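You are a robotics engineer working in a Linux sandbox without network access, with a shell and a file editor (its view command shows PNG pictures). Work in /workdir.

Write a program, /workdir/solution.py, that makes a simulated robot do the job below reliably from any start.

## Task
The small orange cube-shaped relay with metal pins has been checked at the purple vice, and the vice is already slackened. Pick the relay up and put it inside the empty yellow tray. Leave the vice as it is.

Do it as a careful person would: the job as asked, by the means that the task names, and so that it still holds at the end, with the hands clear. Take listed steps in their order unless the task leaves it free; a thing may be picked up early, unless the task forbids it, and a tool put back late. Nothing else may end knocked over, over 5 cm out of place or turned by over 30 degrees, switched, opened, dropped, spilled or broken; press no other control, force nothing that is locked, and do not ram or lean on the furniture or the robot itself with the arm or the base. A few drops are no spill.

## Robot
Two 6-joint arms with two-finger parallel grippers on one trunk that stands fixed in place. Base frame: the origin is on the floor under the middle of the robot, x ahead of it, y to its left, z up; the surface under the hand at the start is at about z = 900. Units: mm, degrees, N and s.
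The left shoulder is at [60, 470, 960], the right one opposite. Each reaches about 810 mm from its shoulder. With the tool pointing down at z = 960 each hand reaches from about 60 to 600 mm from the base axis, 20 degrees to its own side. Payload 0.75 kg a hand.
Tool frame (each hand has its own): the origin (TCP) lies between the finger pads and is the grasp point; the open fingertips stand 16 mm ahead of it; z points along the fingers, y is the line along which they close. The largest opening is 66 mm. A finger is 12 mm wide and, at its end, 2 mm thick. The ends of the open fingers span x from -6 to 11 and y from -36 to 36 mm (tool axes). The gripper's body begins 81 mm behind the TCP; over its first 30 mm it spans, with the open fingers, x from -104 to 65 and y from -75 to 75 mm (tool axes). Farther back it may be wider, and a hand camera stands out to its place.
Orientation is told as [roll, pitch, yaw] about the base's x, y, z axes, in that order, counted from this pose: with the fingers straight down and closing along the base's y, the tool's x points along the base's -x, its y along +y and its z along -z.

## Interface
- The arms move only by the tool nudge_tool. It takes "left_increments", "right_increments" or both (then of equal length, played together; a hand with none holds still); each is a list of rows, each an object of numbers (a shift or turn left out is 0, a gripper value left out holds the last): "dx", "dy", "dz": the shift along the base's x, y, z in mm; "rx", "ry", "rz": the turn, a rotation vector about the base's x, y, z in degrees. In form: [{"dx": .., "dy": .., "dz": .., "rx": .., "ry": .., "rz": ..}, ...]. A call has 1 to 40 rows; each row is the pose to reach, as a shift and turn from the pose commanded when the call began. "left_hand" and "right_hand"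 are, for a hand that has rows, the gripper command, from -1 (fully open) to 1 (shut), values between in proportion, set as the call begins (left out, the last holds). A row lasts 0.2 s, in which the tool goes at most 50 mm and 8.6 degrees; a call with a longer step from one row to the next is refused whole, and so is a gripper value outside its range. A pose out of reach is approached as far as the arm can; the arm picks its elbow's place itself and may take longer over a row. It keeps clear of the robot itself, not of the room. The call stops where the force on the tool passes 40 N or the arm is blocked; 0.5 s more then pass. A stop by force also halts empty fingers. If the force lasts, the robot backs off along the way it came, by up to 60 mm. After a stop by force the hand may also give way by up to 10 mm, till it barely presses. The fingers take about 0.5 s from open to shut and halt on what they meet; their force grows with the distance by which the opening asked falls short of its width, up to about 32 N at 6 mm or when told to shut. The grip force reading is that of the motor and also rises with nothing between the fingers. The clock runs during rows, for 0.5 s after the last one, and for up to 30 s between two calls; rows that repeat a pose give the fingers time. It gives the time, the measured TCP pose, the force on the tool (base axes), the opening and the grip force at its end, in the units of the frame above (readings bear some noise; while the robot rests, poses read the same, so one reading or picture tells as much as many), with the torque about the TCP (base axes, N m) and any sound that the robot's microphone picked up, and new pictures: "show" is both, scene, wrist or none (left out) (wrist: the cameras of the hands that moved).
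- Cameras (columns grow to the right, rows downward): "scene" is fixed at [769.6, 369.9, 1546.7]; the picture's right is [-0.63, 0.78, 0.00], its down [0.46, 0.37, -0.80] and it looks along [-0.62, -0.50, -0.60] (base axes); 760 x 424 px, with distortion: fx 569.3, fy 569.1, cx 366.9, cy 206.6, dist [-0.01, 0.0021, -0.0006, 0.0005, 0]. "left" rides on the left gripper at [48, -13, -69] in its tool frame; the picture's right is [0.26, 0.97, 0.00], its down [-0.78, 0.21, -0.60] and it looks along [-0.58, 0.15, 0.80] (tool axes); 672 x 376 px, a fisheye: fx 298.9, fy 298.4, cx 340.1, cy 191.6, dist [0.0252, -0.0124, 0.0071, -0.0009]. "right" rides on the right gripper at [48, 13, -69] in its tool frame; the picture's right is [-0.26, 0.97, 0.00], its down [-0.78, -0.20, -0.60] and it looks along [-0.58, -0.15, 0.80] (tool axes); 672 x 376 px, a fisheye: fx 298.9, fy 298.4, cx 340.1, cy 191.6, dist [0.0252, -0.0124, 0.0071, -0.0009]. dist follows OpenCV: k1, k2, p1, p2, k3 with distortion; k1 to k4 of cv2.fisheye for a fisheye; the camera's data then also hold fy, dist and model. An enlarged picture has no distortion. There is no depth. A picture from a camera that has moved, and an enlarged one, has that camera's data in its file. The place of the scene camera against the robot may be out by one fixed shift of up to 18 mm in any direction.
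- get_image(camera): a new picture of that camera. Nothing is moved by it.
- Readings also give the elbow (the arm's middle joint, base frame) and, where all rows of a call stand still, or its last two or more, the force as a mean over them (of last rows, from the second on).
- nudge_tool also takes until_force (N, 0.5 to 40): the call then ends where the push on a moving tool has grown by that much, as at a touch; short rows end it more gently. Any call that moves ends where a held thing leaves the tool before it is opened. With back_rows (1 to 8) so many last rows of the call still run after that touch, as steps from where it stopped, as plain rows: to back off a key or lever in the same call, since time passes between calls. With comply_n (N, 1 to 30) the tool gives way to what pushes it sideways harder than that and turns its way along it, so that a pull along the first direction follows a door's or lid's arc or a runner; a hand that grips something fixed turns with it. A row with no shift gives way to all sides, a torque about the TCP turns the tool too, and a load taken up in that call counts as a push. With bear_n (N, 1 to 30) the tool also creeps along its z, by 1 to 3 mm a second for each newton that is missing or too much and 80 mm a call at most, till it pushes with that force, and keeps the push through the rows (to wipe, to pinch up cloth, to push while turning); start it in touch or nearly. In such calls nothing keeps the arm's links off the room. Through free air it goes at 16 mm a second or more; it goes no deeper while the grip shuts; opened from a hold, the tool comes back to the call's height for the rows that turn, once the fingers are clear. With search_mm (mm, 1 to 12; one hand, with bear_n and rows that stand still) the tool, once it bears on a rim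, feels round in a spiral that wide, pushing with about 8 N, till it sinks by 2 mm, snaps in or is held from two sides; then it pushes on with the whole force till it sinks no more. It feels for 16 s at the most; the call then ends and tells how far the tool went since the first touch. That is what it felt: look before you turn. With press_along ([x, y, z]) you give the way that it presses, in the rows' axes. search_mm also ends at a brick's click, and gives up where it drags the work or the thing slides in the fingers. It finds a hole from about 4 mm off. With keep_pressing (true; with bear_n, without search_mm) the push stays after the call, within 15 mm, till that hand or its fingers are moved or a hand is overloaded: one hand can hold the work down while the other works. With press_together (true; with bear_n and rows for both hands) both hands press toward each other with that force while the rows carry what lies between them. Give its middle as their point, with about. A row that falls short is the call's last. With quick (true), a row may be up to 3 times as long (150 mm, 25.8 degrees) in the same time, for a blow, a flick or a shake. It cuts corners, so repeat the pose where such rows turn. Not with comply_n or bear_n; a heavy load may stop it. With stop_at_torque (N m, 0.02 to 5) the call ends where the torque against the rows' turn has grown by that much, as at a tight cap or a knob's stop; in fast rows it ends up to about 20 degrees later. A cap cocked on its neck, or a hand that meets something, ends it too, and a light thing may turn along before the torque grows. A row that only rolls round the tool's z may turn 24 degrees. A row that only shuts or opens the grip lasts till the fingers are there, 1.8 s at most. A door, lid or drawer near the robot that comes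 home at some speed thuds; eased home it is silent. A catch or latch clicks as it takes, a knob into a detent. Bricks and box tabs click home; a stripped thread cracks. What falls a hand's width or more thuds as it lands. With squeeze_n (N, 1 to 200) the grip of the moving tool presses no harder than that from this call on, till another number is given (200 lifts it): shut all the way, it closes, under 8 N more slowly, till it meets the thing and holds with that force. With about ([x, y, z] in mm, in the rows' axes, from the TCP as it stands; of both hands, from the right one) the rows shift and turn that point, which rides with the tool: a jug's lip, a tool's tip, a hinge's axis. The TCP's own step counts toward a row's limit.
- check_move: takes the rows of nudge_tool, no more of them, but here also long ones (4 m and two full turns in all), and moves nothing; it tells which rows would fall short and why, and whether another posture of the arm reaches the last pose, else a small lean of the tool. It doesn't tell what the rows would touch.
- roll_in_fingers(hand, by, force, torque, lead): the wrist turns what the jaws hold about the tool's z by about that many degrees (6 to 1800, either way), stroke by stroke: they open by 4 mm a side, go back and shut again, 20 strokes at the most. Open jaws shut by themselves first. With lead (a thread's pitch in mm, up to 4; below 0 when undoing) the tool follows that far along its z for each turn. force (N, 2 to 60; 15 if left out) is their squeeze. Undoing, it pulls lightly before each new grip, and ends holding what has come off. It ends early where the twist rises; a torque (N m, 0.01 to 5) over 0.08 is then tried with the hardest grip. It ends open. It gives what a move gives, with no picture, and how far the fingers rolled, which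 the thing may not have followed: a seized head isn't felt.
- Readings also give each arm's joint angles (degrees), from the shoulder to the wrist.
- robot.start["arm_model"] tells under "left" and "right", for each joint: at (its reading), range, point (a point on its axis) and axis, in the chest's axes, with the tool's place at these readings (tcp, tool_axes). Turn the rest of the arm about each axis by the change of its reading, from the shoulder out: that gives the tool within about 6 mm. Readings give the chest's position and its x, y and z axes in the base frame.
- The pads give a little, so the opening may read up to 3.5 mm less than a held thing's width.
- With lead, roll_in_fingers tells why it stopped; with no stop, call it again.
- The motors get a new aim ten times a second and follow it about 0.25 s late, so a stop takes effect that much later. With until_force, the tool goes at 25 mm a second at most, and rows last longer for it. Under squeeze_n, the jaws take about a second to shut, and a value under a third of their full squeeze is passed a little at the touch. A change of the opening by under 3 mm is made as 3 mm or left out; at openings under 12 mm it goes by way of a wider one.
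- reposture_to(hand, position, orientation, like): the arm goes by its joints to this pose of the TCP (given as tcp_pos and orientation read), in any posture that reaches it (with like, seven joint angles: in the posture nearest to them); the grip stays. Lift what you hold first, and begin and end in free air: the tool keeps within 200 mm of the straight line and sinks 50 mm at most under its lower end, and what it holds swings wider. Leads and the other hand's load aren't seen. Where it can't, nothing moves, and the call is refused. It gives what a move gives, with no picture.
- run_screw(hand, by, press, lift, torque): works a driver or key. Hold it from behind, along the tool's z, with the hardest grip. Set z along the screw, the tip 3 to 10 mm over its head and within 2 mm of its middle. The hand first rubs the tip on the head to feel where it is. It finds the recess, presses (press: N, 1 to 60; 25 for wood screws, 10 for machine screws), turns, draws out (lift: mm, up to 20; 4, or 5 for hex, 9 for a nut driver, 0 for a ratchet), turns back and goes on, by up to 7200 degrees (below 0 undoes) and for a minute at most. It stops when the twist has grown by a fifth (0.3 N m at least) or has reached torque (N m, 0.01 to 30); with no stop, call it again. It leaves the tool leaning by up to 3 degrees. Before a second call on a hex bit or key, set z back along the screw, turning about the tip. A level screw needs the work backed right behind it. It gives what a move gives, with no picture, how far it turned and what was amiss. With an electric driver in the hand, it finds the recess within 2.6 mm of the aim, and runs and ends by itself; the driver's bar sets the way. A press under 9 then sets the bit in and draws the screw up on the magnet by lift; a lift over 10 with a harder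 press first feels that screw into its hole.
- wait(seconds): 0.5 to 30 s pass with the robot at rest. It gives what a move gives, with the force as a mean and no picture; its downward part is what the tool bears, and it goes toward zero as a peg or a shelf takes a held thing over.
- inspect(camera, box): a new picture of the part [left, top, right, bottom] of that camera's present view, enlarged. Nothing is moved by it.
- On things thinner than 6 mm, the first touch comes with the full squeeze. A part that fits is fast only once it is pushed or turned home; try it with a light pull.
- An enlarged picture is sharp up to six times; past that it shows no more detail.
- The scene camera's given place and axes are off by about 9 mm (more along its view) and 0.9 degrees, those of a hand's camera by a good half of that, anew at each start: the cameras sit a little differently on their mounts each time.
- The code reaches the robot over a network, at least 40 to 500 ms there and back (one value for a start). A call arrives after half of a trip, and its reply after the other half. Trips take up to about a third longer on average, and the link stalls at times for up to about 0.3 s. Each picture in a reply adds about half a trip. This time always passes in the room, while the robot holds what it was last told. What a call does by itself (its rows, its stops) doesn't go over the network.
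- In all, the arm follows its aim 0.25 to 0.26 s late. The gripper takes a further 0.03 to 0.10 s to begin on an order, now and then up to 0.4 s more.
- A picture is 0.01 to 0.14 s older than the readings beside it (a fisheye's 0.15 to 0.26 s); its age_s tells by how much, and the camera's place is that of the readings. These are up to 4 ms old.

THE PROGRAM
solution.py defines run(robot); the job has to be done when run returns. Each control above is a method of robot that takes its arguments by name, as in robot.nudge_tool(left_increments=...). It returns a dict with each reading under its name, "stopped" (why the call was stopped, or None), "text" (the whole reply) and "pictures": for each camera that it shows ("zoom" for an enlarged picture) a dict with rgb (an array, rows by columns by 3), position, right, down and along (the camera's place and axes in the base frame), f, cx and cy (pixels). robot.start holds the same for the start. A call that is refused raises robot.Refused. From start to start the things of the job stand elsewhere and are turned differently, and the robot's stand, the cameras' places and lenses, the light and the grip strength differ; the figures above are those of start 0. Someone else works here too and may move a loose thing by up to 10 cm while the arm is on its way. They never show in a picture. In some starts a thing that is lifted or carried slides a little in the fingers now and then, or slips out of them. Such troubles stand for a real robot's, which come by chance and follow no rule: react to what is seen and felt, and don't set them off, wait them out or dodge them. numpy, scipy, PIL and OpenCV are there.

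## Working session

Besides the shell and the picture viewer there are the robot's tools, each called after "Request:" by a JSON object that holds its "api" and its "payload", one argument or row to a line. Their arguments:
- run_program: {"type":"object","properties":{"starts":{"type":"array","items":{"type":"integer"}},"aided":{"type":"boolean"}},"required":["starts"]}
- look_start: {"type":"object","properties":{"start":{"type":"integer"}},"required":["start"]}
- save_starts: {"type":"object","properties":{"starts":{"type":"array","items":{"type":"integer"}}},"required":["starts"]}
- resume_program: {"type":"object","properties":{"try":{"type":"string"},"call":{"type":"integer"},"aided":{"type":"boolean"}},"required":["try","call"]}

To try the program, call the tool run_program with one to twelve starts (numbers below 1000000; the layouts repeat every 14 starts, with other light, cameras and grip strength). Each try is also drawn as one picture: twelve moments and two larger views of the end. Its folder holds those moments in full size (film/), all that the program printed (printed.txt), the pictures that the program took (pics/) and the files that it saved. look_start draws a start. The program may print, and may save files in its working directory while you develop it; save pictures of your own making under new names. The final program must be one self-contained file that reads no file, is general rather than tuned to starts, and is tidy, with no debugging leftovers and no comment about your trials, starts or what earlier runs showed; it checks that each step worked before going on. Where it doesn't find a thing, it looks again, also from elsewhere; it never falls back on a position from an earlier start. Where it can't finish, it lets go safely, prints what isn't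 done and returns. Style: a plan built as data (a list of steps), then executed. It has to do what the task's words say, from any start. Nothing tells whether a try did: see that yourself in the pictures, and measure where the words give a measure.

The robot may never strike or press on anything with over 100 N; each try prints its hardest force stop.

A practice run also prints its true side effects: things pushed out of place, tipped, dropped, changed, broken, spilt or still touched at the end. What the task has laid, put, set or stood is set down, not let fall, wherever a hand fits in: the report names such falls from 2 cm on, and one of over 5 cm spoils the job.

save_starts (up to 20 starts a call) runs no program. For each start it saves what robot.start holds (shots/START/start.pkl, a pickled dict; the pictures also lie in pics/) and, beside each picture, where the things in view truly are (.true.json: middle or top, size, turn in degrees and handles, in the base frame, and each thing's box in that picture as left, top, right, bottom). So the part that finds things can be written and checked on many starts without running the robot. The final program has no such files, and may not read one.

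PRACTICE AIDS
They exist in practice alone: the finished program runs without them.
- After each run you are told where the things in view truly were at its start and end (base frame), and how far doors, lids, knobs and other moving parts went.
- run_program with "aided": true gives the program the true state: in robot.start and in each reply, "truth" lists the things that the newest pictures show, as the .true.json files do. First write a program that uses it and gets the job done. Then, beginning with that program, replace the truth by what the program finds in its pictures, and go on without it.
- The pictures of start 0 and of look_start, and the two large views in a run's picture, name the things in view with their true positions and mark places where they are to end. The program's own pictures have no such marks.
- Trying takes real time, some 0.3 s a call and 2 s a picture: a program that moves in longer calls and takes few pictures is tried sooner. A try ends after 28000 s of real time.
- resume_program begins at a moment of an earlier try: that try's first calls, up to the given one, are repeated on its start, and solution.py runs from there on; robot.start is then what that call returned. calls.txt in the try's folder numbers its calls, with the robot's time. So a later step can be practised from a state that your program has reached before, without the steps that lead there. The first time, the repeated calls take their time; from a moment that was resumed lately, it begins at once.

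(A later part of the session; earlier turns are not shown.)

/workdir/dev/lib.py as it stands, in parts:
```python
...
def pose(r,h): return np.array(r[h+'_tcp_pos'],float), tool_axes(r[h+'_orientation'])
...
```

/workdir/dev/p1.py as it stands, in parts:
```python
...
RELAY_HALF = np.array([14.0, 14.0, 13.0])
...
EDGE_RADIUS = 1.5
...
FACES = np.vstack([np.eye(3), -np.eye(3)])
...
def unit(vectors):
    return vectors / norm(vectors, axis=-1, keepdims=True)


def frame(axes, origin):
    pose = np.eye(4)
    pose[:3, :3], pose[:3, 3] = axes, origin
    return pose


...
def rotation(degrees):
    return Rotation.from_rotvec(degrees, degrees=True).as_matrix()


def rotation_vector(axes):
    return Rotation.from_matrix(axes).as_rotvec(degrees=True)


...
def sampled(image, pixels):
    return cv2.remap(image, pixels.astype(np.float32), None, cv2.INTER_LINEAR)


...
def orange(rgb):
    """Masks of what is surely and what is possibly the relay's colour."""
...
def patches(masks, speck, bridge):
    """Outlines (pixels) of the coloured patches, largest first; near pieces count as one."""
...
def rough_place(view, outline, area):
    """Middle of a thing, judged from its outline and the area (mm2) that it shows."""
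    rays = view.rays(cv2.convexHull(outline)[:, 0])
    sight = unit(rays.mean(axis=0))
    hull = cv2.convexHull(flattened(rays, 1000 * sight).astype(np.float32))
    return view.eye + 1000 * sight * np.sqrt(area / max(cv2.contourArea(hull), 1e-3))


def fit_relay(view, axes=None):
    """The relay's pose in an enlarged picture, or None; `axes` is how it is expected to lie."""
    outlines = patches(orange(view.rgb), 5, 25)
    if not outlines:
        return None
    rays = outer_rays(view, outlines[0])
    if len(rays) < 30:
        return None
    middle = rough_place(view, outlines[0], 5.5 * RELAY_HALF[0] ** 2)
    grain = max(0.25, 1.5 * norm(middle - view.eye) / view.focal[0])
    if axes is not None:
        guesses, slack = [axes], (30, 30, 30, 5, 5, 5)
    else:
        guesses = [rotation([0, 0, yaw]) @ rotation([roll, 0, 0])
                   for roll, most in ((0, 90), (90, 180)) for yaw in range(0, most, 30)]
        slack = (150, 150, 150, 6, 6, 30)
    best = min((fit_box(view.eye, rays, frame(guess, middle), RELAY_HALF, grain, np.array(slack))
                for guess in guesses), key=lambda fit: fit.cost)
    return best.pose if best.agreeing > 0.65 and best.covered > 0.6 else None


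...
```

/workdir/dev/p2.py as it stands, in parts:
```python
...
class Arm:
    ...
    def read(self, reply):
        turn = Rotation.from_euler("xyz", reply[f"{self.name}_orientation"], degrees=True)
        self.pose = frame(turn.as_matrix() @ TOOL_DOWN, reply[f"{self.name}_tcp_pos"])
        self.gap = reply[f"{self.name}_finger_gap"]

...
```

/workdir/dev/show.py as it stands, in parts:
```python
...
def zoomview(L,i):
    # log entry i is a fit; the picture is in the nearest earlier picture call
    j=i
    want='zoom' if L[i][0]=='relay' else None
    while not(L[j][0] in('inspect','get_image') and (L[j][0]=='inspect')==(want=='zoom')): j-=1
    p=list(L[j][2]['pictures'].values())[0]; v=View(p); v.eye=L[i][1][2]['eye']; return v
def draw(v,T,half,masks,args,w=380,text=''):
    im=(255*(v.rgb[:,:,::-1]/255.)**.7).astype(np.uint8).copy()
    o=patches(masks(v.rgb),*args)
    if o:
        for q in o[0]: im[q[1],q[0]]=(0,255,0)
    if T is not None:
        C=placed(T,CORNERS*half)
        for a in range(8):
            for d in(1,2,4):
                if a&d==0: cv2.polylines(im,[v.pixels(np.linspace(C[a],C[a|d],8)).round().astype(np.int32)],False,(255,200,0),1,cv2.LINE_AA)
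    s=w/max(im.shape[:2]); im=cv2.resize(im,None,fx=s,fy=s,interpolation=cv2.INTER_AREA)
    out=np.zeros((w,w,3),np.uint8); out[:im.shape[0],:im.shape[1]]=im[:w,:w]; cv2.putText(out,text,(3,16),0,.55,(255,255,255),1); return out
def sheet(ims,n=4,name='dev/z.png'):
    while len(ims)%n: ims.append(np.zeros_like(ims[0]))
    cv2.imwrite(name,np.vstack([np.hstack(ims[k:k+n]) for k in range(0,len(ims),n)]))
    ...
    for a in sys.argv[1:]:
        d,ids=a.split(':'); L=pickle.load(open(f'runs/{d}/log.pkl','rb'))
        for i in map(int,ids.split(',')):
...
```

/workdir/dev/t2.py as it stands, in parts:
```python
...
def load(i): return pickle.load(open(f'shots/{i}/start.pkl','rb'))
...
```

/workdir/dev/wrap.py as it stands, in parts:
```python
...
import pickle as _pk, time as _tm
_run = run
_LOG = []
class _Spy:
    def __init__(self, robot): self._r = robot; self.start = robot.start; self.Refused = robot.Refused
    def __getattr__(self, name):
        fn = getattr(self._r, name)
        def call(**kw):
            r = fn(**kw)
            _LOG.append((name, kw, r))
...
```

```bash
cd /workdir && sed -n 420,946p main.py
```

```text
    def elbow(self, wrist):
        span = norm(wrist - self.shoulder)
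        way = (wrist - self.shoulder) / span
        along = (span ** 2 + self.upper ** 2 - self.fore ** 2) / (2 * span)
        rise = np.sqrt(max(self.upper ** 2 - along ** 2, 0))
        return self.shoulder + along * way + rise * unit(UP - way[2] * way)

    def can_take(self, pose, reach=WRIST_REACH):
        """Whether the pose is in reach, with the wrist clear of its stops and of its dead point."""
        wrist = self.wrist(pose)
        if not 230 < norm(wrist - self.shoulder) <= reach or abs(self.heading(wrist)) > 110:
            return False
        forearm = wrist - self.elbow(wrist)
        hinge = np.cross(forearm, pose[:3, 2])
        return (20 < angle(forearm, pose[:3, 2]) < 122 and angle(hinge, pose[:3, 1]) < 135
                and angle(hinge, np.cross(UP, wrist - self.shoulder)) < 115)

    def drawn_in(self, pose, reach=WRIST_REACH - 1):
        """The pose, moved level toward the shoulder as far as it takes to be in reach."""
        line = self.wrist(pose) - self.shoulder
        excess = norm(line[:2]) - np.sqrt(max(reach ** 2 - line[2] ** 2, 0))
        return shift(-max(excess, 0) * unit(line * (1, 1, 0))) @ pose

    def between(self, start, goal, shares):
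        """Poses on the way from start to goal; the hand turns without winding up the wrist."""
        ends = []
        for pose in (start, goal):
            heading = self.heading(self.wrist(pose))
            turn = rotation_vector(rotation([0, 0, -heading]) @ pose[:3, :3] @ TOOL_DOWN)
            ends.append(np.concatenate([pose[:3, 3], [heading], turn]))
        blends = [ends[0] + share * (ends[1] - ends[0]) for share in shares]
        return [self.drawn_in(frame(rotation([0, 0, blend[3]]) @ rotation(blend[4:]) @ TOOL_DOWN,
                                    blend[:3]), FULL_REACH) for blend in blends]


class Room:
    """What the arms have to keep clear of; `care` scales the margins that they keep."""

    def __init__(self):
        self.vice = None
        self.tray = None
        self.care = 1.0

    def gaps(self, points):
        boxes = VICE_BOXES + self.vice
        beyond = np.maximum(boxes[:, 0] - points[:, None], points[:, None] - boxes[:, 1])
        gaps = np.minimum(norm(np.maximum(beyond, 0), axis=-1).min(axis=1), points[:, 2] - BENCH_Z)
        if self.tray is None:
            return gaps
        x, y, z = placed(inv(self.tray), points).T
        outside = np.maximum(abs(x) - TRAY_HALF[0], abs(y) - TRAY_HALF[1])
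        beside = np.maximum(abs(outside + TRAY_WALL / 2) - TRAY_WALL / 2, 0)
        return np.minimum(gaps, np.hypot(beside, np.maximum(z - TRAY_HALF[2], 0)))

    def spare(self, arm, pose, shape):
        """The least room that is left beyond the margins, for the hand and the arm's links."""
        wrist = arm.wrist(pose)
        elbow = arm.elbow(wrist)
        links = np.vstack([np.linspace(arm.shoulder, elbow, 9)[3:], np.linspace(elbow, wrist, 11)])
        points, margins = shape
        gaps = self.gaps(np.vstack([placed(pose, points), links]))
        margins = np.concatenate([self.care * margins, np.full(len(links), LINK_RADIUS + self.care * 15)])
        return (gaps - margins).min()

    def allows(self, arm, poses, shape, reach=WRIST_REACH):
        return (all(arm.can_take(pose, reach) for pose in poses)
                and all(self.spare(arm, pose, shape) >= 0 for pose in poses))

    def route(self, arm, start, goal, shape):
        """Waypoints to the goal, straight or by way of the travel height; None if all are blocked."""
        def raised(pose):
            return arm.drawn_in(shift(UP * max(TRAVEL_Z - pose[2, 3], 0)) @ pose)

        def clear(a, b):
            shares = np.linspace(0, 1, 3 + int(distance(a, b) / 25))[1:]
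            return all(self.spare(arm, pose, shape) >= least for pose in arm.between(a, b, shares))

        least = min(0, self.spare(arm, start, shape) - 1, self.spare(arm, goal, shape) - 1)
        options = [[goal], [raised(goal), goal], [raised(start), goal], [raised(start), raised(goal), goal]]
        for stops in options[0 if distance(start, goal) < 300 else 3:]:
            if all(clear(a, b) for a, b in zip([start] + stops, stops)):
                return stops
        return None


# ----------------------------------------------------------------- choices

def laden_hand(grip):
    """The hand's shape together with the relay that it holds."""
    corners = placed(inv(grip), CORNERS * (RELAY_HALF + PIN_LENGTH / 2))
    return np.vstack([NARROW_HAND[0], corners]), np.concatenate([NARROW_HAND[1], np.full(8, 12.0)])


def lookout(room, arm, spot):
    """A pose at travel height from which the hand's camera sees the spot past the fingers."""
    heading = rotation([0, 0, arm.heading(spot)])
    for lean in range(10, 70, 5):
        axes = heading @ rotation([0, -lean, 0]) @ TOOL_DOWN
        sight = axes @ rotation([0, -12, 0]) @ UP
        eye = axes @ arm.mount[:3, 3]
        pose = frame(axes, spot - eye + sight * (TRAVEL_Z + eye[2] - spot[2]) / sight[2])
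        if room.allows(arm, [pose], OPEN_HAND):
            return pose
    return None


def grips_from_above(room, arm, relay, pins, leans):
    """Grips on two plain faces that this arm can come in to and lift from, best first."""
    inward = nearest_face(relay, -UP)
    sides = [face for face in FACES if face @ inward == 0 and (pins is None or face @ pins == 0)]
    for across in sorted(sides, key=lambda face: -(relay[:3, :3] @ face)[1]):
        for lean in leans:
            grip = grip_on(inward, across, lean)
            pose = relay @ grip
            stops = [pose, shift(UP * LIFT) @ pose] + [pose @ shift(back) for back in LOOK_FROM]
            if room.allows(arm, stops, OPEN_HAND):
                yield grip


def tray_spots(tray):
    """Points on the tray's floor well clear of its walls, the middle first."""
    spots = sorted(itertools.product((0, -20, 20, -38, 38), (0, -18, 18)), key=norm)
    return placed(tray, [(x, y, TRAY_WALL - TRAY_HALF[2]) for x, y in spots])


def landing(room, arm, grip, pins, spots, most_tilt):
    """A tool pose that sets the held relay down on one of the spots as flat as may be, or None."""
    def axes_for(lean, heading=0):
        return rotation([0, 0, heading]) @ rotation([0, -lean, 0]) @ TOOL_DOWN

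    def tilt(lean):
        relay = frame(axes_for(lean), np.zeros(3)) @ held
        return angle(relay[:3, :3] @ nearest_face(relay, UP), UP)

    held = inv(grip)
    corners = placed(held, relay_shape(pins))
    leans = [lean for lean in sorted(np.arange(0, 36, 2.5), key=tilt) if tilt(lean) <= most_tilt]
    for lean, spot, swing in itertools.product(leans, spots, (0, -20, 20, -40, 40)):
        axes = axes_for(lean, arm.heading(spot) + swing)
        middle, lowest = axes @ held[:3, 3], (corners @ axes.T)[:, 2].min()
        pose = frame(axes, spot - (middle[0], middle[1], lowest))
        if room.allows(arm, [shift(UP * rise) @ pose for rise in (HOVER, HOVER / 2, 0)], NARROW_HAND):
            return pose
    return None


def grips_from_other_hand(grip, pins):
    """Grips on the two faces beside the holding fingers, from the side that these leave free."""
    closing = FACES[np.argmax(FACES @ grip[:3, 1])]
    for outward in sorted(FACES, key=lambda face: -face @ grip[:3, 2]):
        across = np.cross(outward, closing)
        if across.any() and angle(outward, grip[:3, 2]) < 70 and (pins is None or across @ pins == 0):
            for lean, sign in itertools.product((15, 25, 5), (1, -1)):
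                yield grip_on(-outward, sign * across, lean)


def meeting(room, giver, taker, grip, taken):
    """The giver's pose, over the bench if may be, at which the taker can get the grip `taken`."""
    def basis(first, toward):
        second = unit(toward - first * (toward @ first))
        return np.column_stack([first, second, np.cross(first, second)])

    in_relay = basis(unit(grip[:3, 2] - taken[:3, 2]), grip[:3, 0])
    across = unit((taker.shoulder - giver.shoulder) * (0, 1, 0))
    ahead = np.arange(max(room.vice[0] + 80, 400), 330, -35)
    for x, roll, y in itertools.product(ahead, np.radians((45, 60, 30)), (0, -40, 40)):
        axes = basis(across, np.array([np.sin(roll), 0, -np.cos(roll)])) @ in_relay.T
        relay = frame(axes, (x, y, TRAVEL_Z + 20))
        stops = [(arm, [relay @ hold] + [relay @ hold @ shift(back) for back in LOOK_FROM])
                 for arm, hold in ((giver, grip), (taker, taken))]
        if all(room.allows(arm, poses, OPEN_HAND, WRIST_REACH - 15) for arm, poses in stops):
            return relay @ grip
    return None


# --------------------------------------------------------------- the robot

class Job:
    """The robot, what is known of the things, and the steps that a plan is made of."""

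    def __init__(self, robot):
        self.robot = robot
        self.arms = [Arm(name, robot.start) for name in ("left", "right")]
        self.room = Room()
        self.offsets = {name: np.zeros(3) for name in ("scene", "left", "right")}
        self.scene_checked = False
        self.relay = None           # pose, None while it is lost
        self.last_seen = None       # where it last was
        self.pins = None            # its face with the pins, None while unknown
        self.holder = None          # the arm that holds it
        self.grip = None            # that arm's tool pose in the relay's frame

    def other(self, arm):
        return self.arms[arm is self.arms[0]]

    # Moving.

    def play(self, arm, poses, **options):
        """Send the arm through the poses; tells why it stopped early, if it did."""
        origin = arm.pose
        for first in range(0, len(poses), 40):
            batch = poses[first:first + 40]
            rows = [dict(zip(("dx", "dy", "dz", "rx", "ry", "rz"),
                             map(float, (*(pose[:3, 3] - origin[:3, 3]),
                                         *rotation_vector(pose[:3, :3] @ origin[:3, :3].T)))))
                    for pose in batch]
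            reply = self.robot.nudge_tool(**{f"{arm.name}_increments": rows}, **options)
            self.take_in(reply)
            if reply["stopped"]:
                return reply["stopped"]
            origin = batch[-1]
        return None

    def take_in(self, reply):
        for arm in self.arms:
            arm.read(reply)
        if self.holder:
            self.relay = self.holder.pose @ inv(self.grip)
            self.last_seen = self.relay[:3, 3]
            if self.holder.gap < EMPTY_GAP:
                self.holder = self.relay = None
                raise Setback("the relay slipped out of the fingers")

    def move(self, arm, goal, pace=25.0):
        """Go straight to the goal, easing in and out; `pace` is the mean step of a row."""
        way = [arm.pose] + arm.between(arm.pose, goal, np.linspace(0, 1, 7)[1:])
        widest = max(max(distance(a, b) / pace, norm(rotation_vector(b[:3, :3] @ a[:3, :3].T)) / 4.5)
                     for a, b in zip(way, way[1:]))
        shares = np.linspace(0, 1, 3 + int(6 * widest))[1:]
        stopped = self.play(arm, arm.between(arm.pose, goal, [*(shares ** 2 * (3 - 2 * shares)), 1]))
        if stopped:
            raise Setback(f"the {arm.name} arm was stopped: {stopped}")
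        if distance(arm.pose, goal) > 30:
            raise Setback(f"the {arm.name} arm fell short")

    def travel(self, arm, goal):
        shape = laden_hand(self.grip) if arm is self.holder else OPEN_HAND
        stops = self.room.route(arm, arm.pose, goal, shape)
        if stops is None:
            raise Setback(f"the {arm.name} arm has no clear way")
        for stop in stops:
            if stop is goal or distance(stop, arm.pose) > 10:
                self.move(arm, stop)

    def set_gap(self, arm, gap):
        self.play(arm, [arm.pose] * 4, **{f"{arm.name}_hand": float(1 - 2 * gap / OPEN_GAP)})

    # Looking.

    def picture(self, camera):
        picture = self.robot.get_image(camera=camera)["pictures"][camera]
        for arm in self.arms:
            if arm.name == camera and arm.gap > OPEN_GAP - 1 and len(arm.finger_views) < 3:
                arm.finger_views.append(View(picture))
                self.offsets[camera] = camera_offset(arm.finger_views, arm.mount)
        return self.view_of(camera, picture)

    def view_of(self, camera, picture):
        view = View(picture, self.offsets[camera])
        for arm in self.arms:
            if arm.name == camera:
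                arm.pose = view.stated @ inv(arm.mount)
        return view

    def enlarged(self, camera, view, outline):
        low, high = outline.min(axis=0), outline.max(axis=0)
        size = np.array(view.rgb.shape[1::-1])
        half = max(0.8 * (high - low).max(), size[0] / 12 if view.fisheye else size[1] / 12)
        box = np.clip([(low + high) / 2 - half, (low + high) / 2 + half], 0, size)
        reply = self.robot.inspect(camera=camera, box=[int(edge) for edge in box.ravel()])
        return self.view_of(camera, reply["pictures"]["zoom"])

    def sight_relay(self, camera, view, expected=None):
        """The relay's pose and its pins' face as this camera sees them, or (None, None).

        With an expected pose, only a relay near it and turned alike is accepted.
        """
        def place(outline):
            return rough_place(view, outline, 5.5 * RELAY_HALF[0] ** 2)

        def plausible(point, doubt):
            if expected is not None:
                return norm(point - expected[:3, 3]) < 70 + doubt
            near = self.room.vice is None or norm(point - self.room.vice) < 650 + doubt
            return near and -40 - doubt < point[2] - BENCH_Z < VICE_TOP + 70 + doubt

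        outlines = [outline for outline in patches(orange(view.rgb), 2, 9)
                    if plausible(place(outline), 0.3 * norm(place(outline) - view.eye))]
        if self.last_seen is not None:
            outlines.sort(key=lambda outline: norm(place(outline) - self.last_seen))
        for outline in outlines[:4]:
            zoom = self.enlarged(camera, view, outline)
            relay = fit_relay(zoom, None if expected is None else expected[:3, :3])
            if relay is not None and plausible(relay[:3, 3], 0):
                return relay, pin_face(zoom, relay)
        return None, None

    def discover_relay(self, camera, view):
        self.relay, self.pins = self.sight_relay(camera, view)
        if self.relay is not None:
            self.last_seen = self.relay[:3, 3]
        return self.relay is not None

    def discover_tray(self, camera, view):
        tray = fit_tray(view)
        if tray is None:
            return False
        pivots = [arm.pose[:3, 3] for arm in self.arms if arm.name == camera]
        self.room.tray = levelled(tray, pivots[0] if pivots else tray[:3, 3])
        return True

    def search(self, discover, first_spot):
        """Look with the scene camera, then again with the arms aside, then with the hands' cameras."""
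        if discover("scene", self.picture("scene")):
            return True
        for arm in self.arms:
            if arm is not self.holder:
                self.park(arm)
        if discover("scene", self.picture("scene")):
            return True
        spots = [np.array([x, y, BENCH_Z]) for x in (330, 520) for y in range(-600, 751, 150)]
        if first_spot is not None:
            spots = sorted([np.append(first_spot[:2], BENCH_Z)] + spots,
                           key=lambda spot: norm(spot - first_spot))
        for spot in spots:
            arm = min(self.arms, key=lambda arm: norm(spot - arm.shoulder))
            pose = lookout(self.room, arm, spot)
            if pose is not None:
                self.park(self.other(arm))
                self.travel(arm, pose)
                if discover(arm.name, self.picture(arm.name)):
                    return True
        return False

    def survey(self):
        """Make sure that the places of the relay, the vice and the tray are known."""
        if self.relay is None and not self.search(self.discover_relay, self.last_seen):
            raise Impasse("the relay is nowhere to be seen")
        if self.room.vice is None:
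            self.room.vice = np.append(self.relay[:2, 3], BENCH_Z + VICE_TOP + RELAY_HALF[2])
            self.relay[2, 3] = self.room.vice[2]
            self.first_sight = self.relay.copy()
        if self.room.tray is None and not self.search(self.discover_tray, self.last_seen):
            raise Impasse("the tray is nowhere to be seen")

    def follow_relay(self, arm):
        """Renew the relay's pose from this hand's camera."""
        view = self.picture(arm.name)
        relay, pins = self.sight_relay(arm.name, view, self.relay)
        if relay is None and self.holder:
            raise Setback(f"the {arm.name} camera cannot make out the relay")
        if relay is None:
            self.discover_relay(arm.name, view)
            raise Setback("the relay is not where it was")
        self.relay, self.last_seen = relay, relay[:3, 3]
        self.pins = self.pins if pins is None else pins

    def check_hold(self):
        """Renew how the relay sits in the fingers; gives the picture."""
        view = self.picture(self.holder.name)
        relay, pins = self.sight_relay(self.holder.name, view, self.holder.pose @ inv(self.grip))
        if relay is not None:
            self.relay, self.grip = relay, inv(relay) @ self.holder.pose
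            self.pins = self.pins if pins is None else pins
        return view

    # Steps.

    def park(self, arm):
        if distance(arm.pose, arm.rest) > 80:
            self.travel(arm, arm.rest)

    def close_in(self, arm, grip):
        """Bring the open fingers round the relay, correcting by sight at each stop."""
        if arm.gap < OPEN_GAP - 1:
            self.set_gap(arm, OPEN_GAP)
        self.travel(arm, self.relay @ grip @ shift(LOOK_FROM[0]))
        self.follow_relay(arm)
        for back, allowed in ((LOOK_FROM[1], (4, 4, 12)), (np.zeros(3), (3, 3, 3))):
            for attempt in range(6):
                goal = self.relay @ grip @ shift(back)
                if self.pins is not None and abs(self.pins @ grip[:3, 1]) > 0.5:
                    raise Setback("the pins are in the fingers' way")
                if not arm.can_take(goal, FULL_REACH):
                    raise Setback("this grip is out of reach")
                self.move(arm, goal, pace=12)
                self.follow_relay(arm)
                error = inv(self.relay @ grip @ shift(back)) @ arm.pose
                miss = placed(error, PAD) - PAD
                if norm(miss) > 25:
                    raise Setback("the relay has moved")
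                if (abs(miss) < np.add(allowed, 0.5 * attempt)).all() \
                        and norm(rotation_vector(error[:3, :3])) < 5 + attempt:
                    break
            else:
                raise Setback("the hand did not settle at the relay")

    def take_hold(self, arm):
        grip = inv(self.relay) @ arm.pose
        self.set_gap(arm, 0)
        if not BODY_GAP[0] < arm.gap < BODY_GAP[1]:
            if arm.gap >= BODY_GAP[1] and self.pins is None:
                self.pins = FACES[np.argmax(FACES @ grip[:3, 1])]
            raise Setback(f"the fingers shut to {arm.gap:.0f} mm, which is no grip on the relay's body")
        self.holder, self.grip = arm, grip

    def lift(self, arm):
        self.move(arm, arm.drawn_in(shift(UP * (LIFT + 15)) @ arm.pose, FULL_REACH), pace=8)
        self.check_hold()

    def present(self, arm, pose):
        self.travel(arm, pose)
        self.check_hold()

    def give_way(self, arm):
        """Open the fingers and draw them back along their own line."""
        self.set_gap(arm, OPEN_GAP)
        self.move(arm, arm.drawn_in(arm.pose @ shift((0, 0, -80))), pace=15)

    def tray_landing(self, arm):
        pose = landing(self.room, arm, self.grip, self.pins, tray_spots(self.room.tray), 25)
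        if pose is None:
            raise Setback(f"the tray is out of the {arm.name} arm's reach")
        return pose

    def look_at_tray(self, arm):
        pose = lookout(self.room, arm, self.room.tray[:3, 3])
        self.travel(arm, pose)
        if not self.discover_tray(arm.name, self.check_hold()):
            self.room.tray = None
            raise Setback("the tray is not where it was")

    def hover(self, arm):
        self.travel(arm, shift(UP * HOVER) @ self.tray_landing(arm))
        self.discover_tray(arm.name, self.check_hold())
        self.picture("scene")

    def set_down(self, arm):
        pose = self.tray_landing(arm)
        self.move(arm, shift(UP * 20) @ pose, pace=10)
        print("floor at", pose[2, 3], "now", arm.pose[2, 3])
        print(self.play(arm, [arm.pose] * 10, bear_n=3, press_along=[0, 0, -1]), arm.pose[:3, 3] - pose[:3, 3])

    def release(self, arm):
        self.holder = None
        self.set_gap(arm, RELEASE_GAP)
        self.move(arm, arm.drawn_in(shift(UP * HOVER) @ arm.pose), pace=10)

    def confirm(self, arm):
        self.travel(arm, lookout(self.room, arm, self.room.tray[:3, 3]))
        view = self.picture(arm.name)
        tray = fit_tray(view)
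        self.discover_relay(arm.name, view)
        print("in tray frame", placed(inv(tray), self.relay[:3, 3]))


# ---------------------------------------------------------------- the plan

Step = namedtuple("Step", "title action arguments")


def delivery(job, arm, grip, most_tilt, pass_on):
    """Steps that bring the relay, held by `grip`, into the tray; None if there are none."""
    room, spots = job.room, tray_spots(job.room.tray)

    def placing(arm):
        return [Step("look at the tray", job.look_at_tray, (arm,)),
                Step("bring the relay over the tray", job.hover, (arm,)),
                Step("set the relay down", job.set_down, (arm,)),
                Step("let go", job.release, (arm,)),
                Step("see that the relay lies in the tray", job.confirm, (arm,)),
                Step("clear the hand away", job.park, (arm,))]

    if not pass_on:
        return None if landing(room, arm, grip, job.pins, spots, most_tilt) is None else placing(arm)
    taker = job.other(arm)
    for taken in grips_from_other_hand(grip, job.pins):
        if landing(room, taker, taken, job.pins, spots, most_tilt) is None:
            continue
        pose = meeting(room, arm, taker, grip, taken)
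        if pose is not None:
            return [Step("hold the relay out to the other hand", job.present, (arm, pose)),
                    Step("close in with the other hand", job.close_in, (taker, taken)),
                    Step("take the relay over", job.take_hold, (taker,)),
                    Step("let go with the first hand", job.give_way, (arm,)),
                    Step("clear the first hand away", job.park, (arm,))] + placing(taker)
    return None


def make_plan(job):
    """The steps from the present state to the end: one hand if it can do it all, else two."""
    for (job.room.care, most_tilt), pass_on in itertools.product(((1.0, 6), (0.5, 25)), (False, True)):
        if job.holder:
            starts = [(job.holder, job.grip)]
        else:
            leans = (35, 40, 45, 50, 55, 60, 30) if pass_on else (30, 35, 20, 10, 0, 40, 50)
            arms = sorted(job.arms, key=lambda arm: norm(job.relay[:3, 3] - arm.shoulder))
            starts = ((arm, grip) for arm in arms
                      for grip in grips_from_above(job.room, arm, job.relay, job.pins, leans))
        for arm, grip in starts:
            rest = delivery(job, arm, grip, most_tilt, pass_on)
            if rest is None:
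                continue
            picking = [Step("close in on the relay", job.close_in, (arm, grip)),
                       Step("grip the relay", job.take_hold, (arm,)),
                       Step("lift the relay", job.lift, (arm,))]
            aside = [Step("move the free hand aside", job.park, (job.other(arm),))]
            return aside + ([] if job.holder else picking) + rest
    raise Impasse("the arms cannot reach both the relay and the tray")


def run(robot):
    job = Job(robot)
    for _ in range(3):
        try:
            job.survey()
            for step in make_plan(job):
                print(step.title)
                step.action(*step.arguments)
            print("Done: the relay lies in the yellow tray.")
            return
        except Setback as setback:
            print(f"Setback: {setback}")
            for arm in job.arms:
                if arm is not job.holder and distance(arm.pose, arm.rest) > 80:
                    job.give_way(arm)
```

```bash
cd /workdir && python3 - <<'E'
import re
s=open('dev/wrap.py').read()
s=s.replace("_run = run\n","_run = run\n_F = open('dev.txt','w')\n_print = print\ndef dprint(*a): _print(*a, file=_F, flush=True)\ndef print(*a):\n    dprint(*a)\n    if str(a[0]).startswith(('Setback','Done','Not done')): _print(*a)\n")
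head,tail=s.split("_LOG = []\n")
tail=tail.replace("print(","dprint(")
open('dev/wrap.py','w').write(head+"_LOG = []\n"+tail)
E
cat > dev/raw.py <<'E'
import sys,pickle,cv2,numpy as np
ims=[]
w=int(sys.argv[1])
for d in sys.argv[2:]:
    L=pickle.load(open(f'runs/{d}/log.pkl','rb'))
    for i,e in enumerate(L):
        if e[0]=='inspect':
            im=e[2]['pictures']['zoom']['rgb'][:,:,::-1]
            s=w/max(im.shape[:2]); im2=cv2.resize(im,None,fx=s,fy=s,interpolation=cv2.INTER_AREA)
            out=np.zeros((w,w,3),np.uint8); out[:im2.shape[0],:im2.shape[1]]=im2[:w,:w]
            cv2.putText(out,f"{d[-4:]} {i} {e[1]['camera'][0]} {im.shape[1]}",(3,14),0,.45,(255,255,255),1); ims.append(out)
n=1500//w
while len(ims)%n: ims.append(np.zeros_like(ims[0]))
cv2.imwrite('dev/z.png',np.vstack([np.hstack(ims[k:k+n]) for k in range(0,len(ims),n)]))
E
python3 dev/raw.py 250 006_start2 006_start12
```

```text
(no output)
```

View /workdir/dev/z.png

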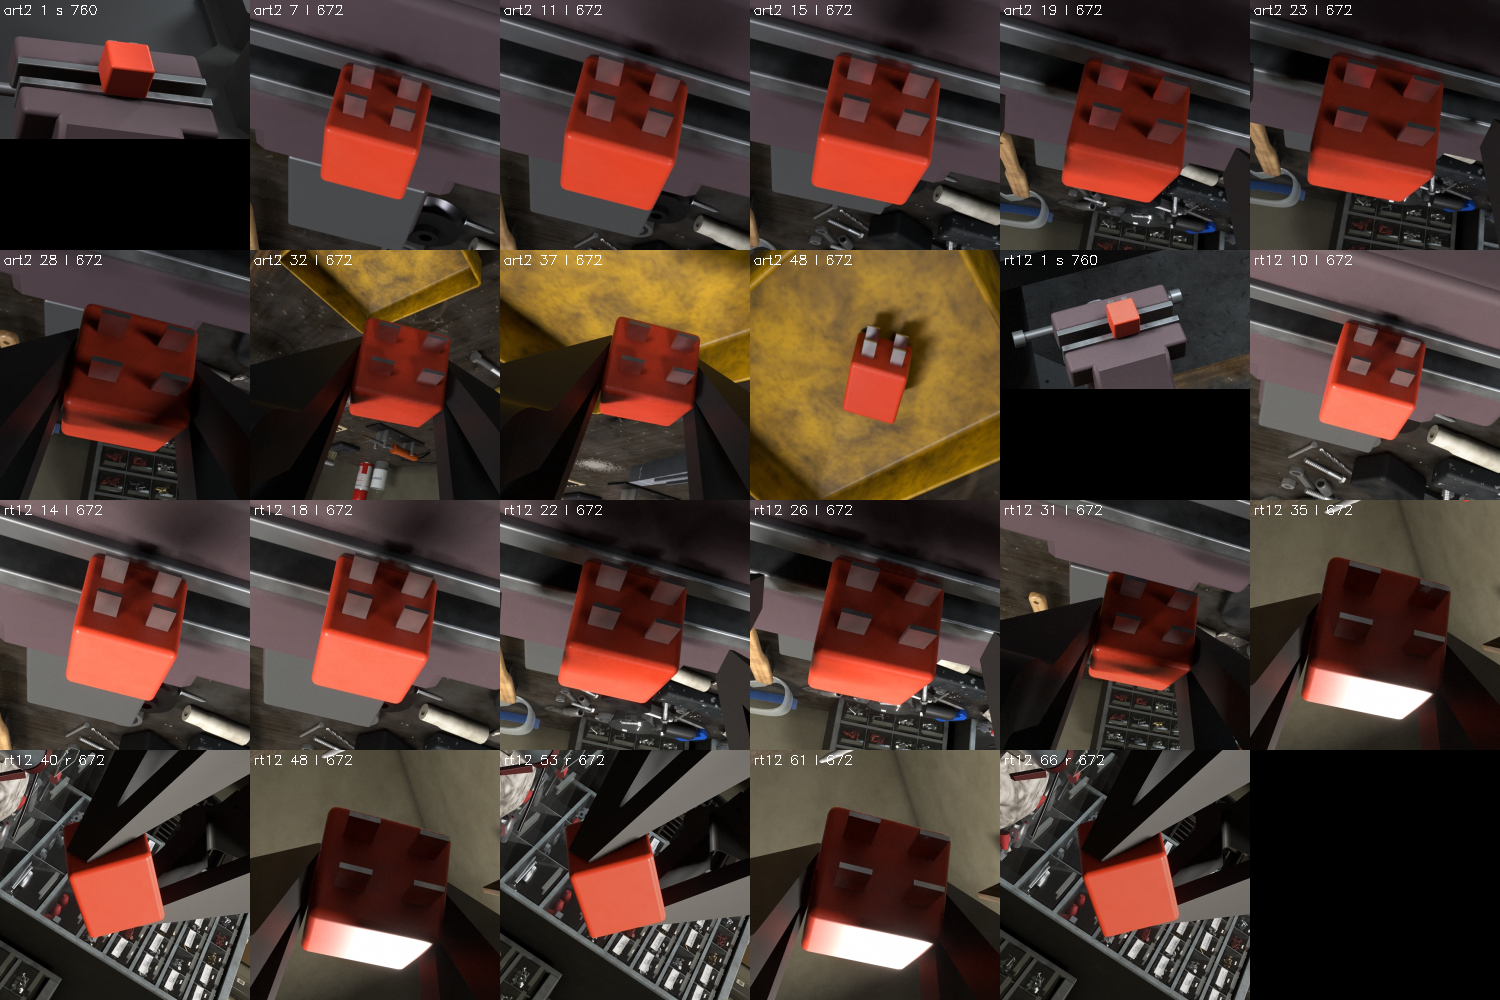

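```bash
cd /workdir && cat > dev/nf.py <<'E'
Fit = namedtuple("Fit", "pose score")
EDGE_FACES = np.array([pair for pair in itertools.combinations(FACES, 2) if pair[0] @ pair[1] == 0])


def clue_maps(rgb, colour, grain):
    """For each pixel: how well it has the colour, and the edge through it (as a doubled angle).

    `grain` is the width in pixels over which an edge may be blurred."""
    def spread(image):
        return sum(cv2.GaussianBlur(image, (0, 0), width * grain) for width in (0.5, 2.5)) / 2

    gx, gy = gradients(rgb, grain)
    cos, sin = (gx * gx - gy * gy).sum(axis=-1), (2 * gx * gy).sum(axis=-1)
    scale = np.hypot(cos, sin) + (0.1 / grain) ** 2
    return cv2.merge([spread(colour.astype(np.float32)), spread(cos / scale), spread(sin / scale)])


def box_scores(view, clues, grain, half, axes, middles):
    """How well boxes at these poses suit the picture: coloured just inside their outline,
    not coloured just outside it, and with an edge wherever they would show one."""
    first, second = EDGE_FACES[:, 0], EDGE_FACES[:, 1]
    spots = ((first + second) * (half - 0.3 * EDGE_RADIUS))[:, None] \
        + (np.cross(first, second) * half)[:, None] * np.linspace(-0.85, 0.85, 9)[:, None]
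    pixels = view.pixels(spots.reshape(-1, 3) @ axes.transpose(0, 2, 1) + middles[:, None])
    steps = np.gradient(pixels.reshape(len(axes), *spots.shape[:2], 2), axis=2).reshape(pixels.shape)
    length = norm(steps, axis=-1) + 1e-9
    across = steps[..., ::-1] * (1, -1) / length[..., None]
    eye = np.einsum("nij,ni->nj", axes, view.eye - middles)
    facing = [np.repeat((eye @ face.T - abs(face) @ half) / norm(eye, axis=1)[:, None], spots.shape[1], axis=1)
              for face in (first, second)]
    side = (np.sign(facing[0]) - np.sign(facing[1])) / 2
    outline = length * abs(side)
    creases = length * np.clip(np.minimum(*facing) / 0.3, 0, 1)
    outward = 2 * grain * across * side[..., None]
    contrast = sampled(clues, pixels - outward)[..., 0] - sampled(clues, pixels + outward)[..., 0]
    _, cos, sin = np.moveaxis(sampled(clues, pixels), -1, 0)
    edge = cos * (across[..., 0] ** 2 - across[..., 1] ** 2) + sin * 2 * across[..., 0] * across[..., 1]
    return (np.average(contrast, axis=1, weights=outline) + np.average(edge, axis=1, weights=outline + creases)) / 2


def fit_box(view, colour, grain, half, guesses, shifts, turns):
    """The pose of a box that suits the picture best, by sampling round the guesses and narrowing down.

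    The rows of `shifts` (mm) and `turns` (degrees) tell how far a guess may well be off."""
    clues = clue_maps(view.rgb, colour, grain)
    random = np.random.default_rng(0)
    fits = []
    for guess in guesses:
        mean, spread = np.zeros(6), np.eye(6)
        for _ in range(25):
            trials = random.multivariate_normal(mean, spread, 300)
            axes = rotation(trials[:, 3:] @ turns) @ guess[:3, :3]
            middles = guess[:3, 3] + trials[:, :3] @ shifts
            scores = box_scores(view, clues, grain, half, axes, middles) - 0.005 * (trials ** 2).sum(axis=1)
            best = np.argsort(-scores)[:30]
            moves = trials[best] - mean
            mean, spread = trials[best].mean(axis=0), 0.3 * spread + 0.7 * moves.T @ moves / len(best)
        fits.append(Fit(frame(axes[best[0]], middles[best[0]]), scores[best[0]]))
    return max(fits, key=lambda fit: fit.score)


def gradients(rgb, blur=1.2):
    level = cv2.GaussianBlur(np.log(rgb.astype(np.float32) + 12), (0, 0), blur)
    return cv2.Sobel(level, cv2.CV_32F, 1, 0) / 8, cv2.Sobel(level, cv2.CV_32F, 0, 1) / 8


def fit_relay(view, axes=None):
    """The relay's pose in an enlarged picture, or None; `axes` is how it is expected to lie."""
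    sure, possible = orange(view.rgb)
    outlines = patches((sure, possible), 5, 5)
    if not outlines:
        return None
    middle = rough_place(view, outlines[0], 5.5 * RELAY_HALF[0] ** 2)
    sight = middle - view.eye
    grain = 0.4 * view.focal[0] / norm(sight)
    shifts = 4 * np.eye(3) + 0.12 * np.outer(unit(sight), sight)
    if axes is not None:
        guesses, turns = [axes], np.diag([6.0, 6.0, 6.0])
    else:
        guesses = [rotation([0, 0, yaw]) @ rotation([roll, 0, 0])
                   for roll, most in ((0, 90), (90, 180)) for yaw in range(0, most, 30)]
        turns = np.diag([4.0, 4.0, 15.0])
    colour = possible | (view.rgb[..., 0] > 245)
    return fit_box(view, colour, grain, RELAY_HALF, [frame(guess, middle) for guess in guesses], shifts, turns)
E
cat > dev/t3.py <<'E'
import sys,time
sys.path.insert(0,'dev')
import show
from show import *
exec(open('dev/nf.py').read(),show.__dict__)
ims=[]
for d in sys.argv[1:]:
    L=pickle.load(open(f'runs/{d}/log.pkl','rb'))
    for i,e in enumerate(L):
        if e[0]=='relay':
            v=zoomview(L,i); t=time.time(); f=show.fit_relay(v,*e[1][0]); t=time.time()-t
            old=e[2]
            print(d,i,f'{f.score:.2f} {t:.1f}s',None if old is None else ((f.pose[:3,3]-old[:3,3]).round(1),rotation_vector(f.pose[:3,:3]@old[:3,:3].T).round(1)))
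            ims.append(draw(v,f.pose,RELAY_HALF,lambda r:(np.zeros(r.shape[:2],bool),)*2,(5,5),w=250,text=f'{i} {f.score:.2f}'))
sheet(ims,6)
E
sed -i 's/1,cv2.LINE_AA)/2,cv2.LINE_AA)/' dev/show.py
python3 dev/t3.py 006_start2 006_start12
```

```text
Traceback (most recent call last):
  File "/workdir/dev/t3.py", line 11, in <module>
    v=zoomview(L,i); t=time.time(); f=show.fit_relay(v,*e[1][0]); t=time.time()-t
                                      ~~~~~~~~~~~~~~^^^^^^^^^^^^
  File "<string>", line 84, in fit_relay
  File "<string>", line 45, in fit_box
  File "<string>", line 15, in clue_maps
cv2.error: OpenCV(4.12.0) /io/opencv/modules/core/src/merge.dispatch.cpp:130: error: (-215:Assertion failed) mv[i].size == mv[0].size && mv[i].depth() == depth in function 'merge'
```

View /workdir/dev/z.png

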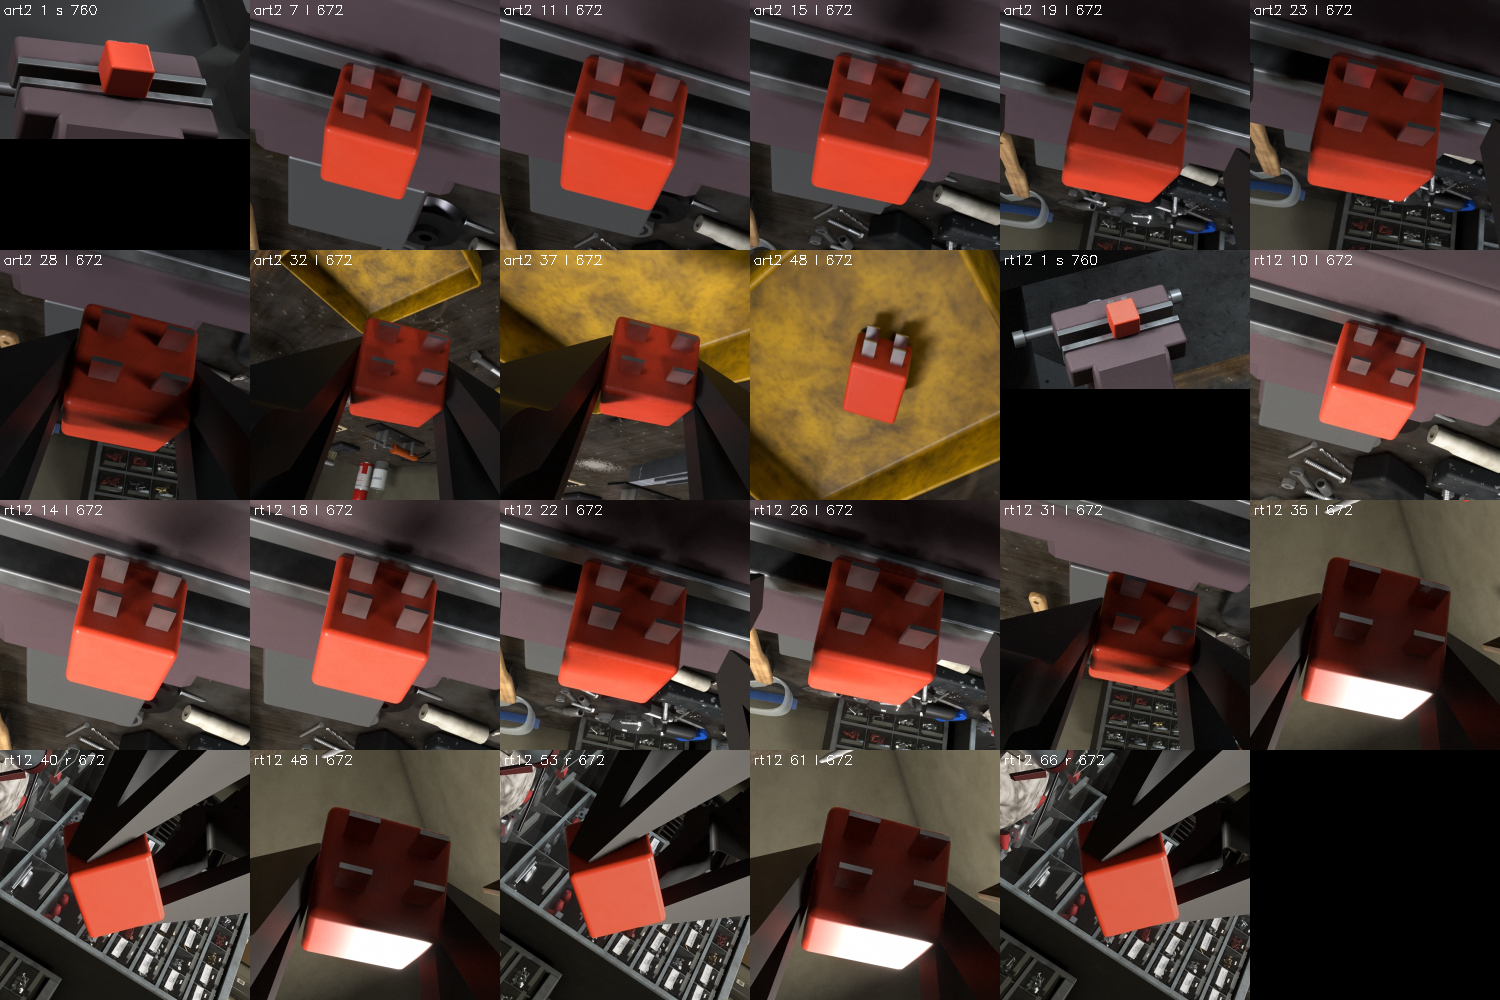

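```bash
cd /workdir && sed -i 's/return sum(cv2.GaussianBlur(image, (0, 0), width \* grain)/return sum(cv2.GaussianBlur(image.astype(np.float32), (0, 0), width * grain)/; s/spread(colour.astype(np.float32))/spread(colour)/' dev/nf.py && python3 dev/t3.py 006_start2 006_start12
```

```text
006_start2 2 0.17 1.6s (array([ -7.3,   3.3, -10.7]), array([90.8, -1.8,  0.8]))
006_start2 8 0.18 0.3s (array([ 42.3,   1.4, -42.1]), array([-0.7, 11. ,  0.2]))
006_start2 12 0.18 0.2s (array([ 30.1,   3.2, -26.5]), array([0.8, 0.8, 0.8]))
006_start2 16 0.16 0.3s (array([ 29. ,   4.9, -22.7]), array([ 1.8, -0.3, -0.9]))
006_start2 20 0.16 0.4s (array([-11.6,   3.5,   7.1]), array([-1. , -1.2,  0.8]))
006_start2 24 0.15 0.3s (array([ 18.1,   4.9, -16.4]), array([ 1.1, -0.5, -0.8]))
006_start2 29 0.15 0.3s (array([-4.4, -2.4,  7.2]), array([-3.5, -7.9, -3.8]))
006_start2 33 0.20 0.3s None
006_start2 38 0.17 0.3s None
006_start2 49 0.20 1.8s (array([ 11.9, -16. , -29.3]), array([-6.5, -3.7, 90.7]))
006_start12 2 0.16 1.7s (array([-13.5,   4.9, -16.6]), array([97. , -3.9, -4. ]))
006_start12 11 0.24 0.3s (array([ 27.4,   4. , -17. ]), array([0. , 4.3, 0.1]))
006_start12 15 0.19 0.3s (array([ 26.7,   3.5, -24.3]), array([-0.9, 14.1, -1.7]))
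006_start12 19 0.19 0.3s (array([ 24.5,   5.5, -22.1]), array([ 0.1, 12.9,  0.5]))
006_start12 23 0.19 0.3s (array([ 16.3,   5.3, -11.7]), array([-0.2,  8.6,  1.3]))
006_start12 27 0.22 0.3s (array([11. ,  1.5, -6. ]), array([ 0.4,  5.3, -0.7]))
006_start12 32 0.19 0.3s (array([ 25.9,   6.5, -12.8]), array([  9.5, -10.8,   9.4]))
006_start12 36 0.19 0.3s (array([  3.2, -17.6,  -0.9]), array([23. , -3.8, -3.3]))
006_start12 41 0.11 0.3s None
006_start12 49 0.16 0.3s (array([ 10. , -20. ,  -1.5]), array([-8.5, -1.6, -2.9]))
006_start12 54 0.15 0.2s None
006_start12 62 0.13 0.3s (array([-2.6,  7.2, -1.2]), array([ 0.8, -2.6, -6.7]))
006_start12 67 0.11 0.3s None
```

```bash
cd /workdir && sed -i 's/across = steps\[..., ::-1\] \* (1, -1)/across = steps[..., ::-1] * (-1, 1)/' dev/nf.py && python3 dev/t3.py 006_start2 006_start12
```

```text
006_start2 2 0.72 1.6s (array([ 0.8, -0.3, -1.6]), array([-0.1,  2.2,  0.7]))
006_start2 8 0.65 0.3s (array([0.4, 0.1, 0.1]), array([0. , 1.8, 0.2]))
006_start2 12 0.66 0.3s (array([0.8, 0. , 0. ]), array([0.4, 1.8, 0. ]))
006_start2 16 0.65 0.3s (array([-0.4, -0.2,  0.4]), array([ 0.6,  1.7, -0.4]))
006_start2 20 0.63 0.3s (array([-0.2, -0.2,  0.2]), array([ 0.4,  2.4, -0.2]))
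006_start2 24 0.66 0.3s (array([ 0.2, -0.1,  0.2]), array([-0. ,  1.7,  0.4]))
006_start2 29 0.62 0.3s (array([-0.1,  0. , -0.1]), array([ 0.2, -2.6,  0.1]))
006_start2 33 0.66 0.3s None
006_start2 38 0.66 0.3s None
006_start2 49 0.64 1.6s (array([-2.5,  4. ,  6.9]), array([-6.1, -4.1,  0.3]))
006_start12 2 0.67 1.6s (array([10.6, -2.9, 21.5]), array([ 2.5,  0.7, -1.6]))
006_start12 11 0.68 0.3s (array([-0.4, -0.2,  0.1]), array([ 0. , -2. , -1.1]))
006_start12 15 0.65 0.3s (array([ 0.2,  0. , -0. ]), array([ 0.9, -2.1,  0.1]))
006_start12 19 0.64 0.3s (array([0.1, 0.1, 0.1]), array([ 1.7, -1.4,  0.4]))
006_start12 23 0.64 0.3s (array([-0., -0., -0.]), array([ 0.6, -1.3,  0.1]))
006_start12 27 0.64 0.3s (array([-0.1, -0.1,  0.1]), array([ 0.3, -0.8, -0.5]))
006_start12 32 0.60 0.3s (array([13.3,  7.4, -6.9]), array([  5.7, -16.6,  18.7]))
006_start12 36 0.40 0.3s (array([  5.2, -11.2,  -1.6]), array([20.4,  3.1,  1.3]))
006_start12 41 0.49 0.3s None
006_start12 49 0.61 0.2s (array([-0.4,  0. ,  0.3]), array([-0.1, -0.4, -0.3]))
006_start12 54 0.51 0.2s None
006_start12 62 0.63 0.2s (array([-0.5, -0.1,  0.3]), array([-0.3, -0.6, -0.2]))
006_start12 67 0.30 0.2s None
```

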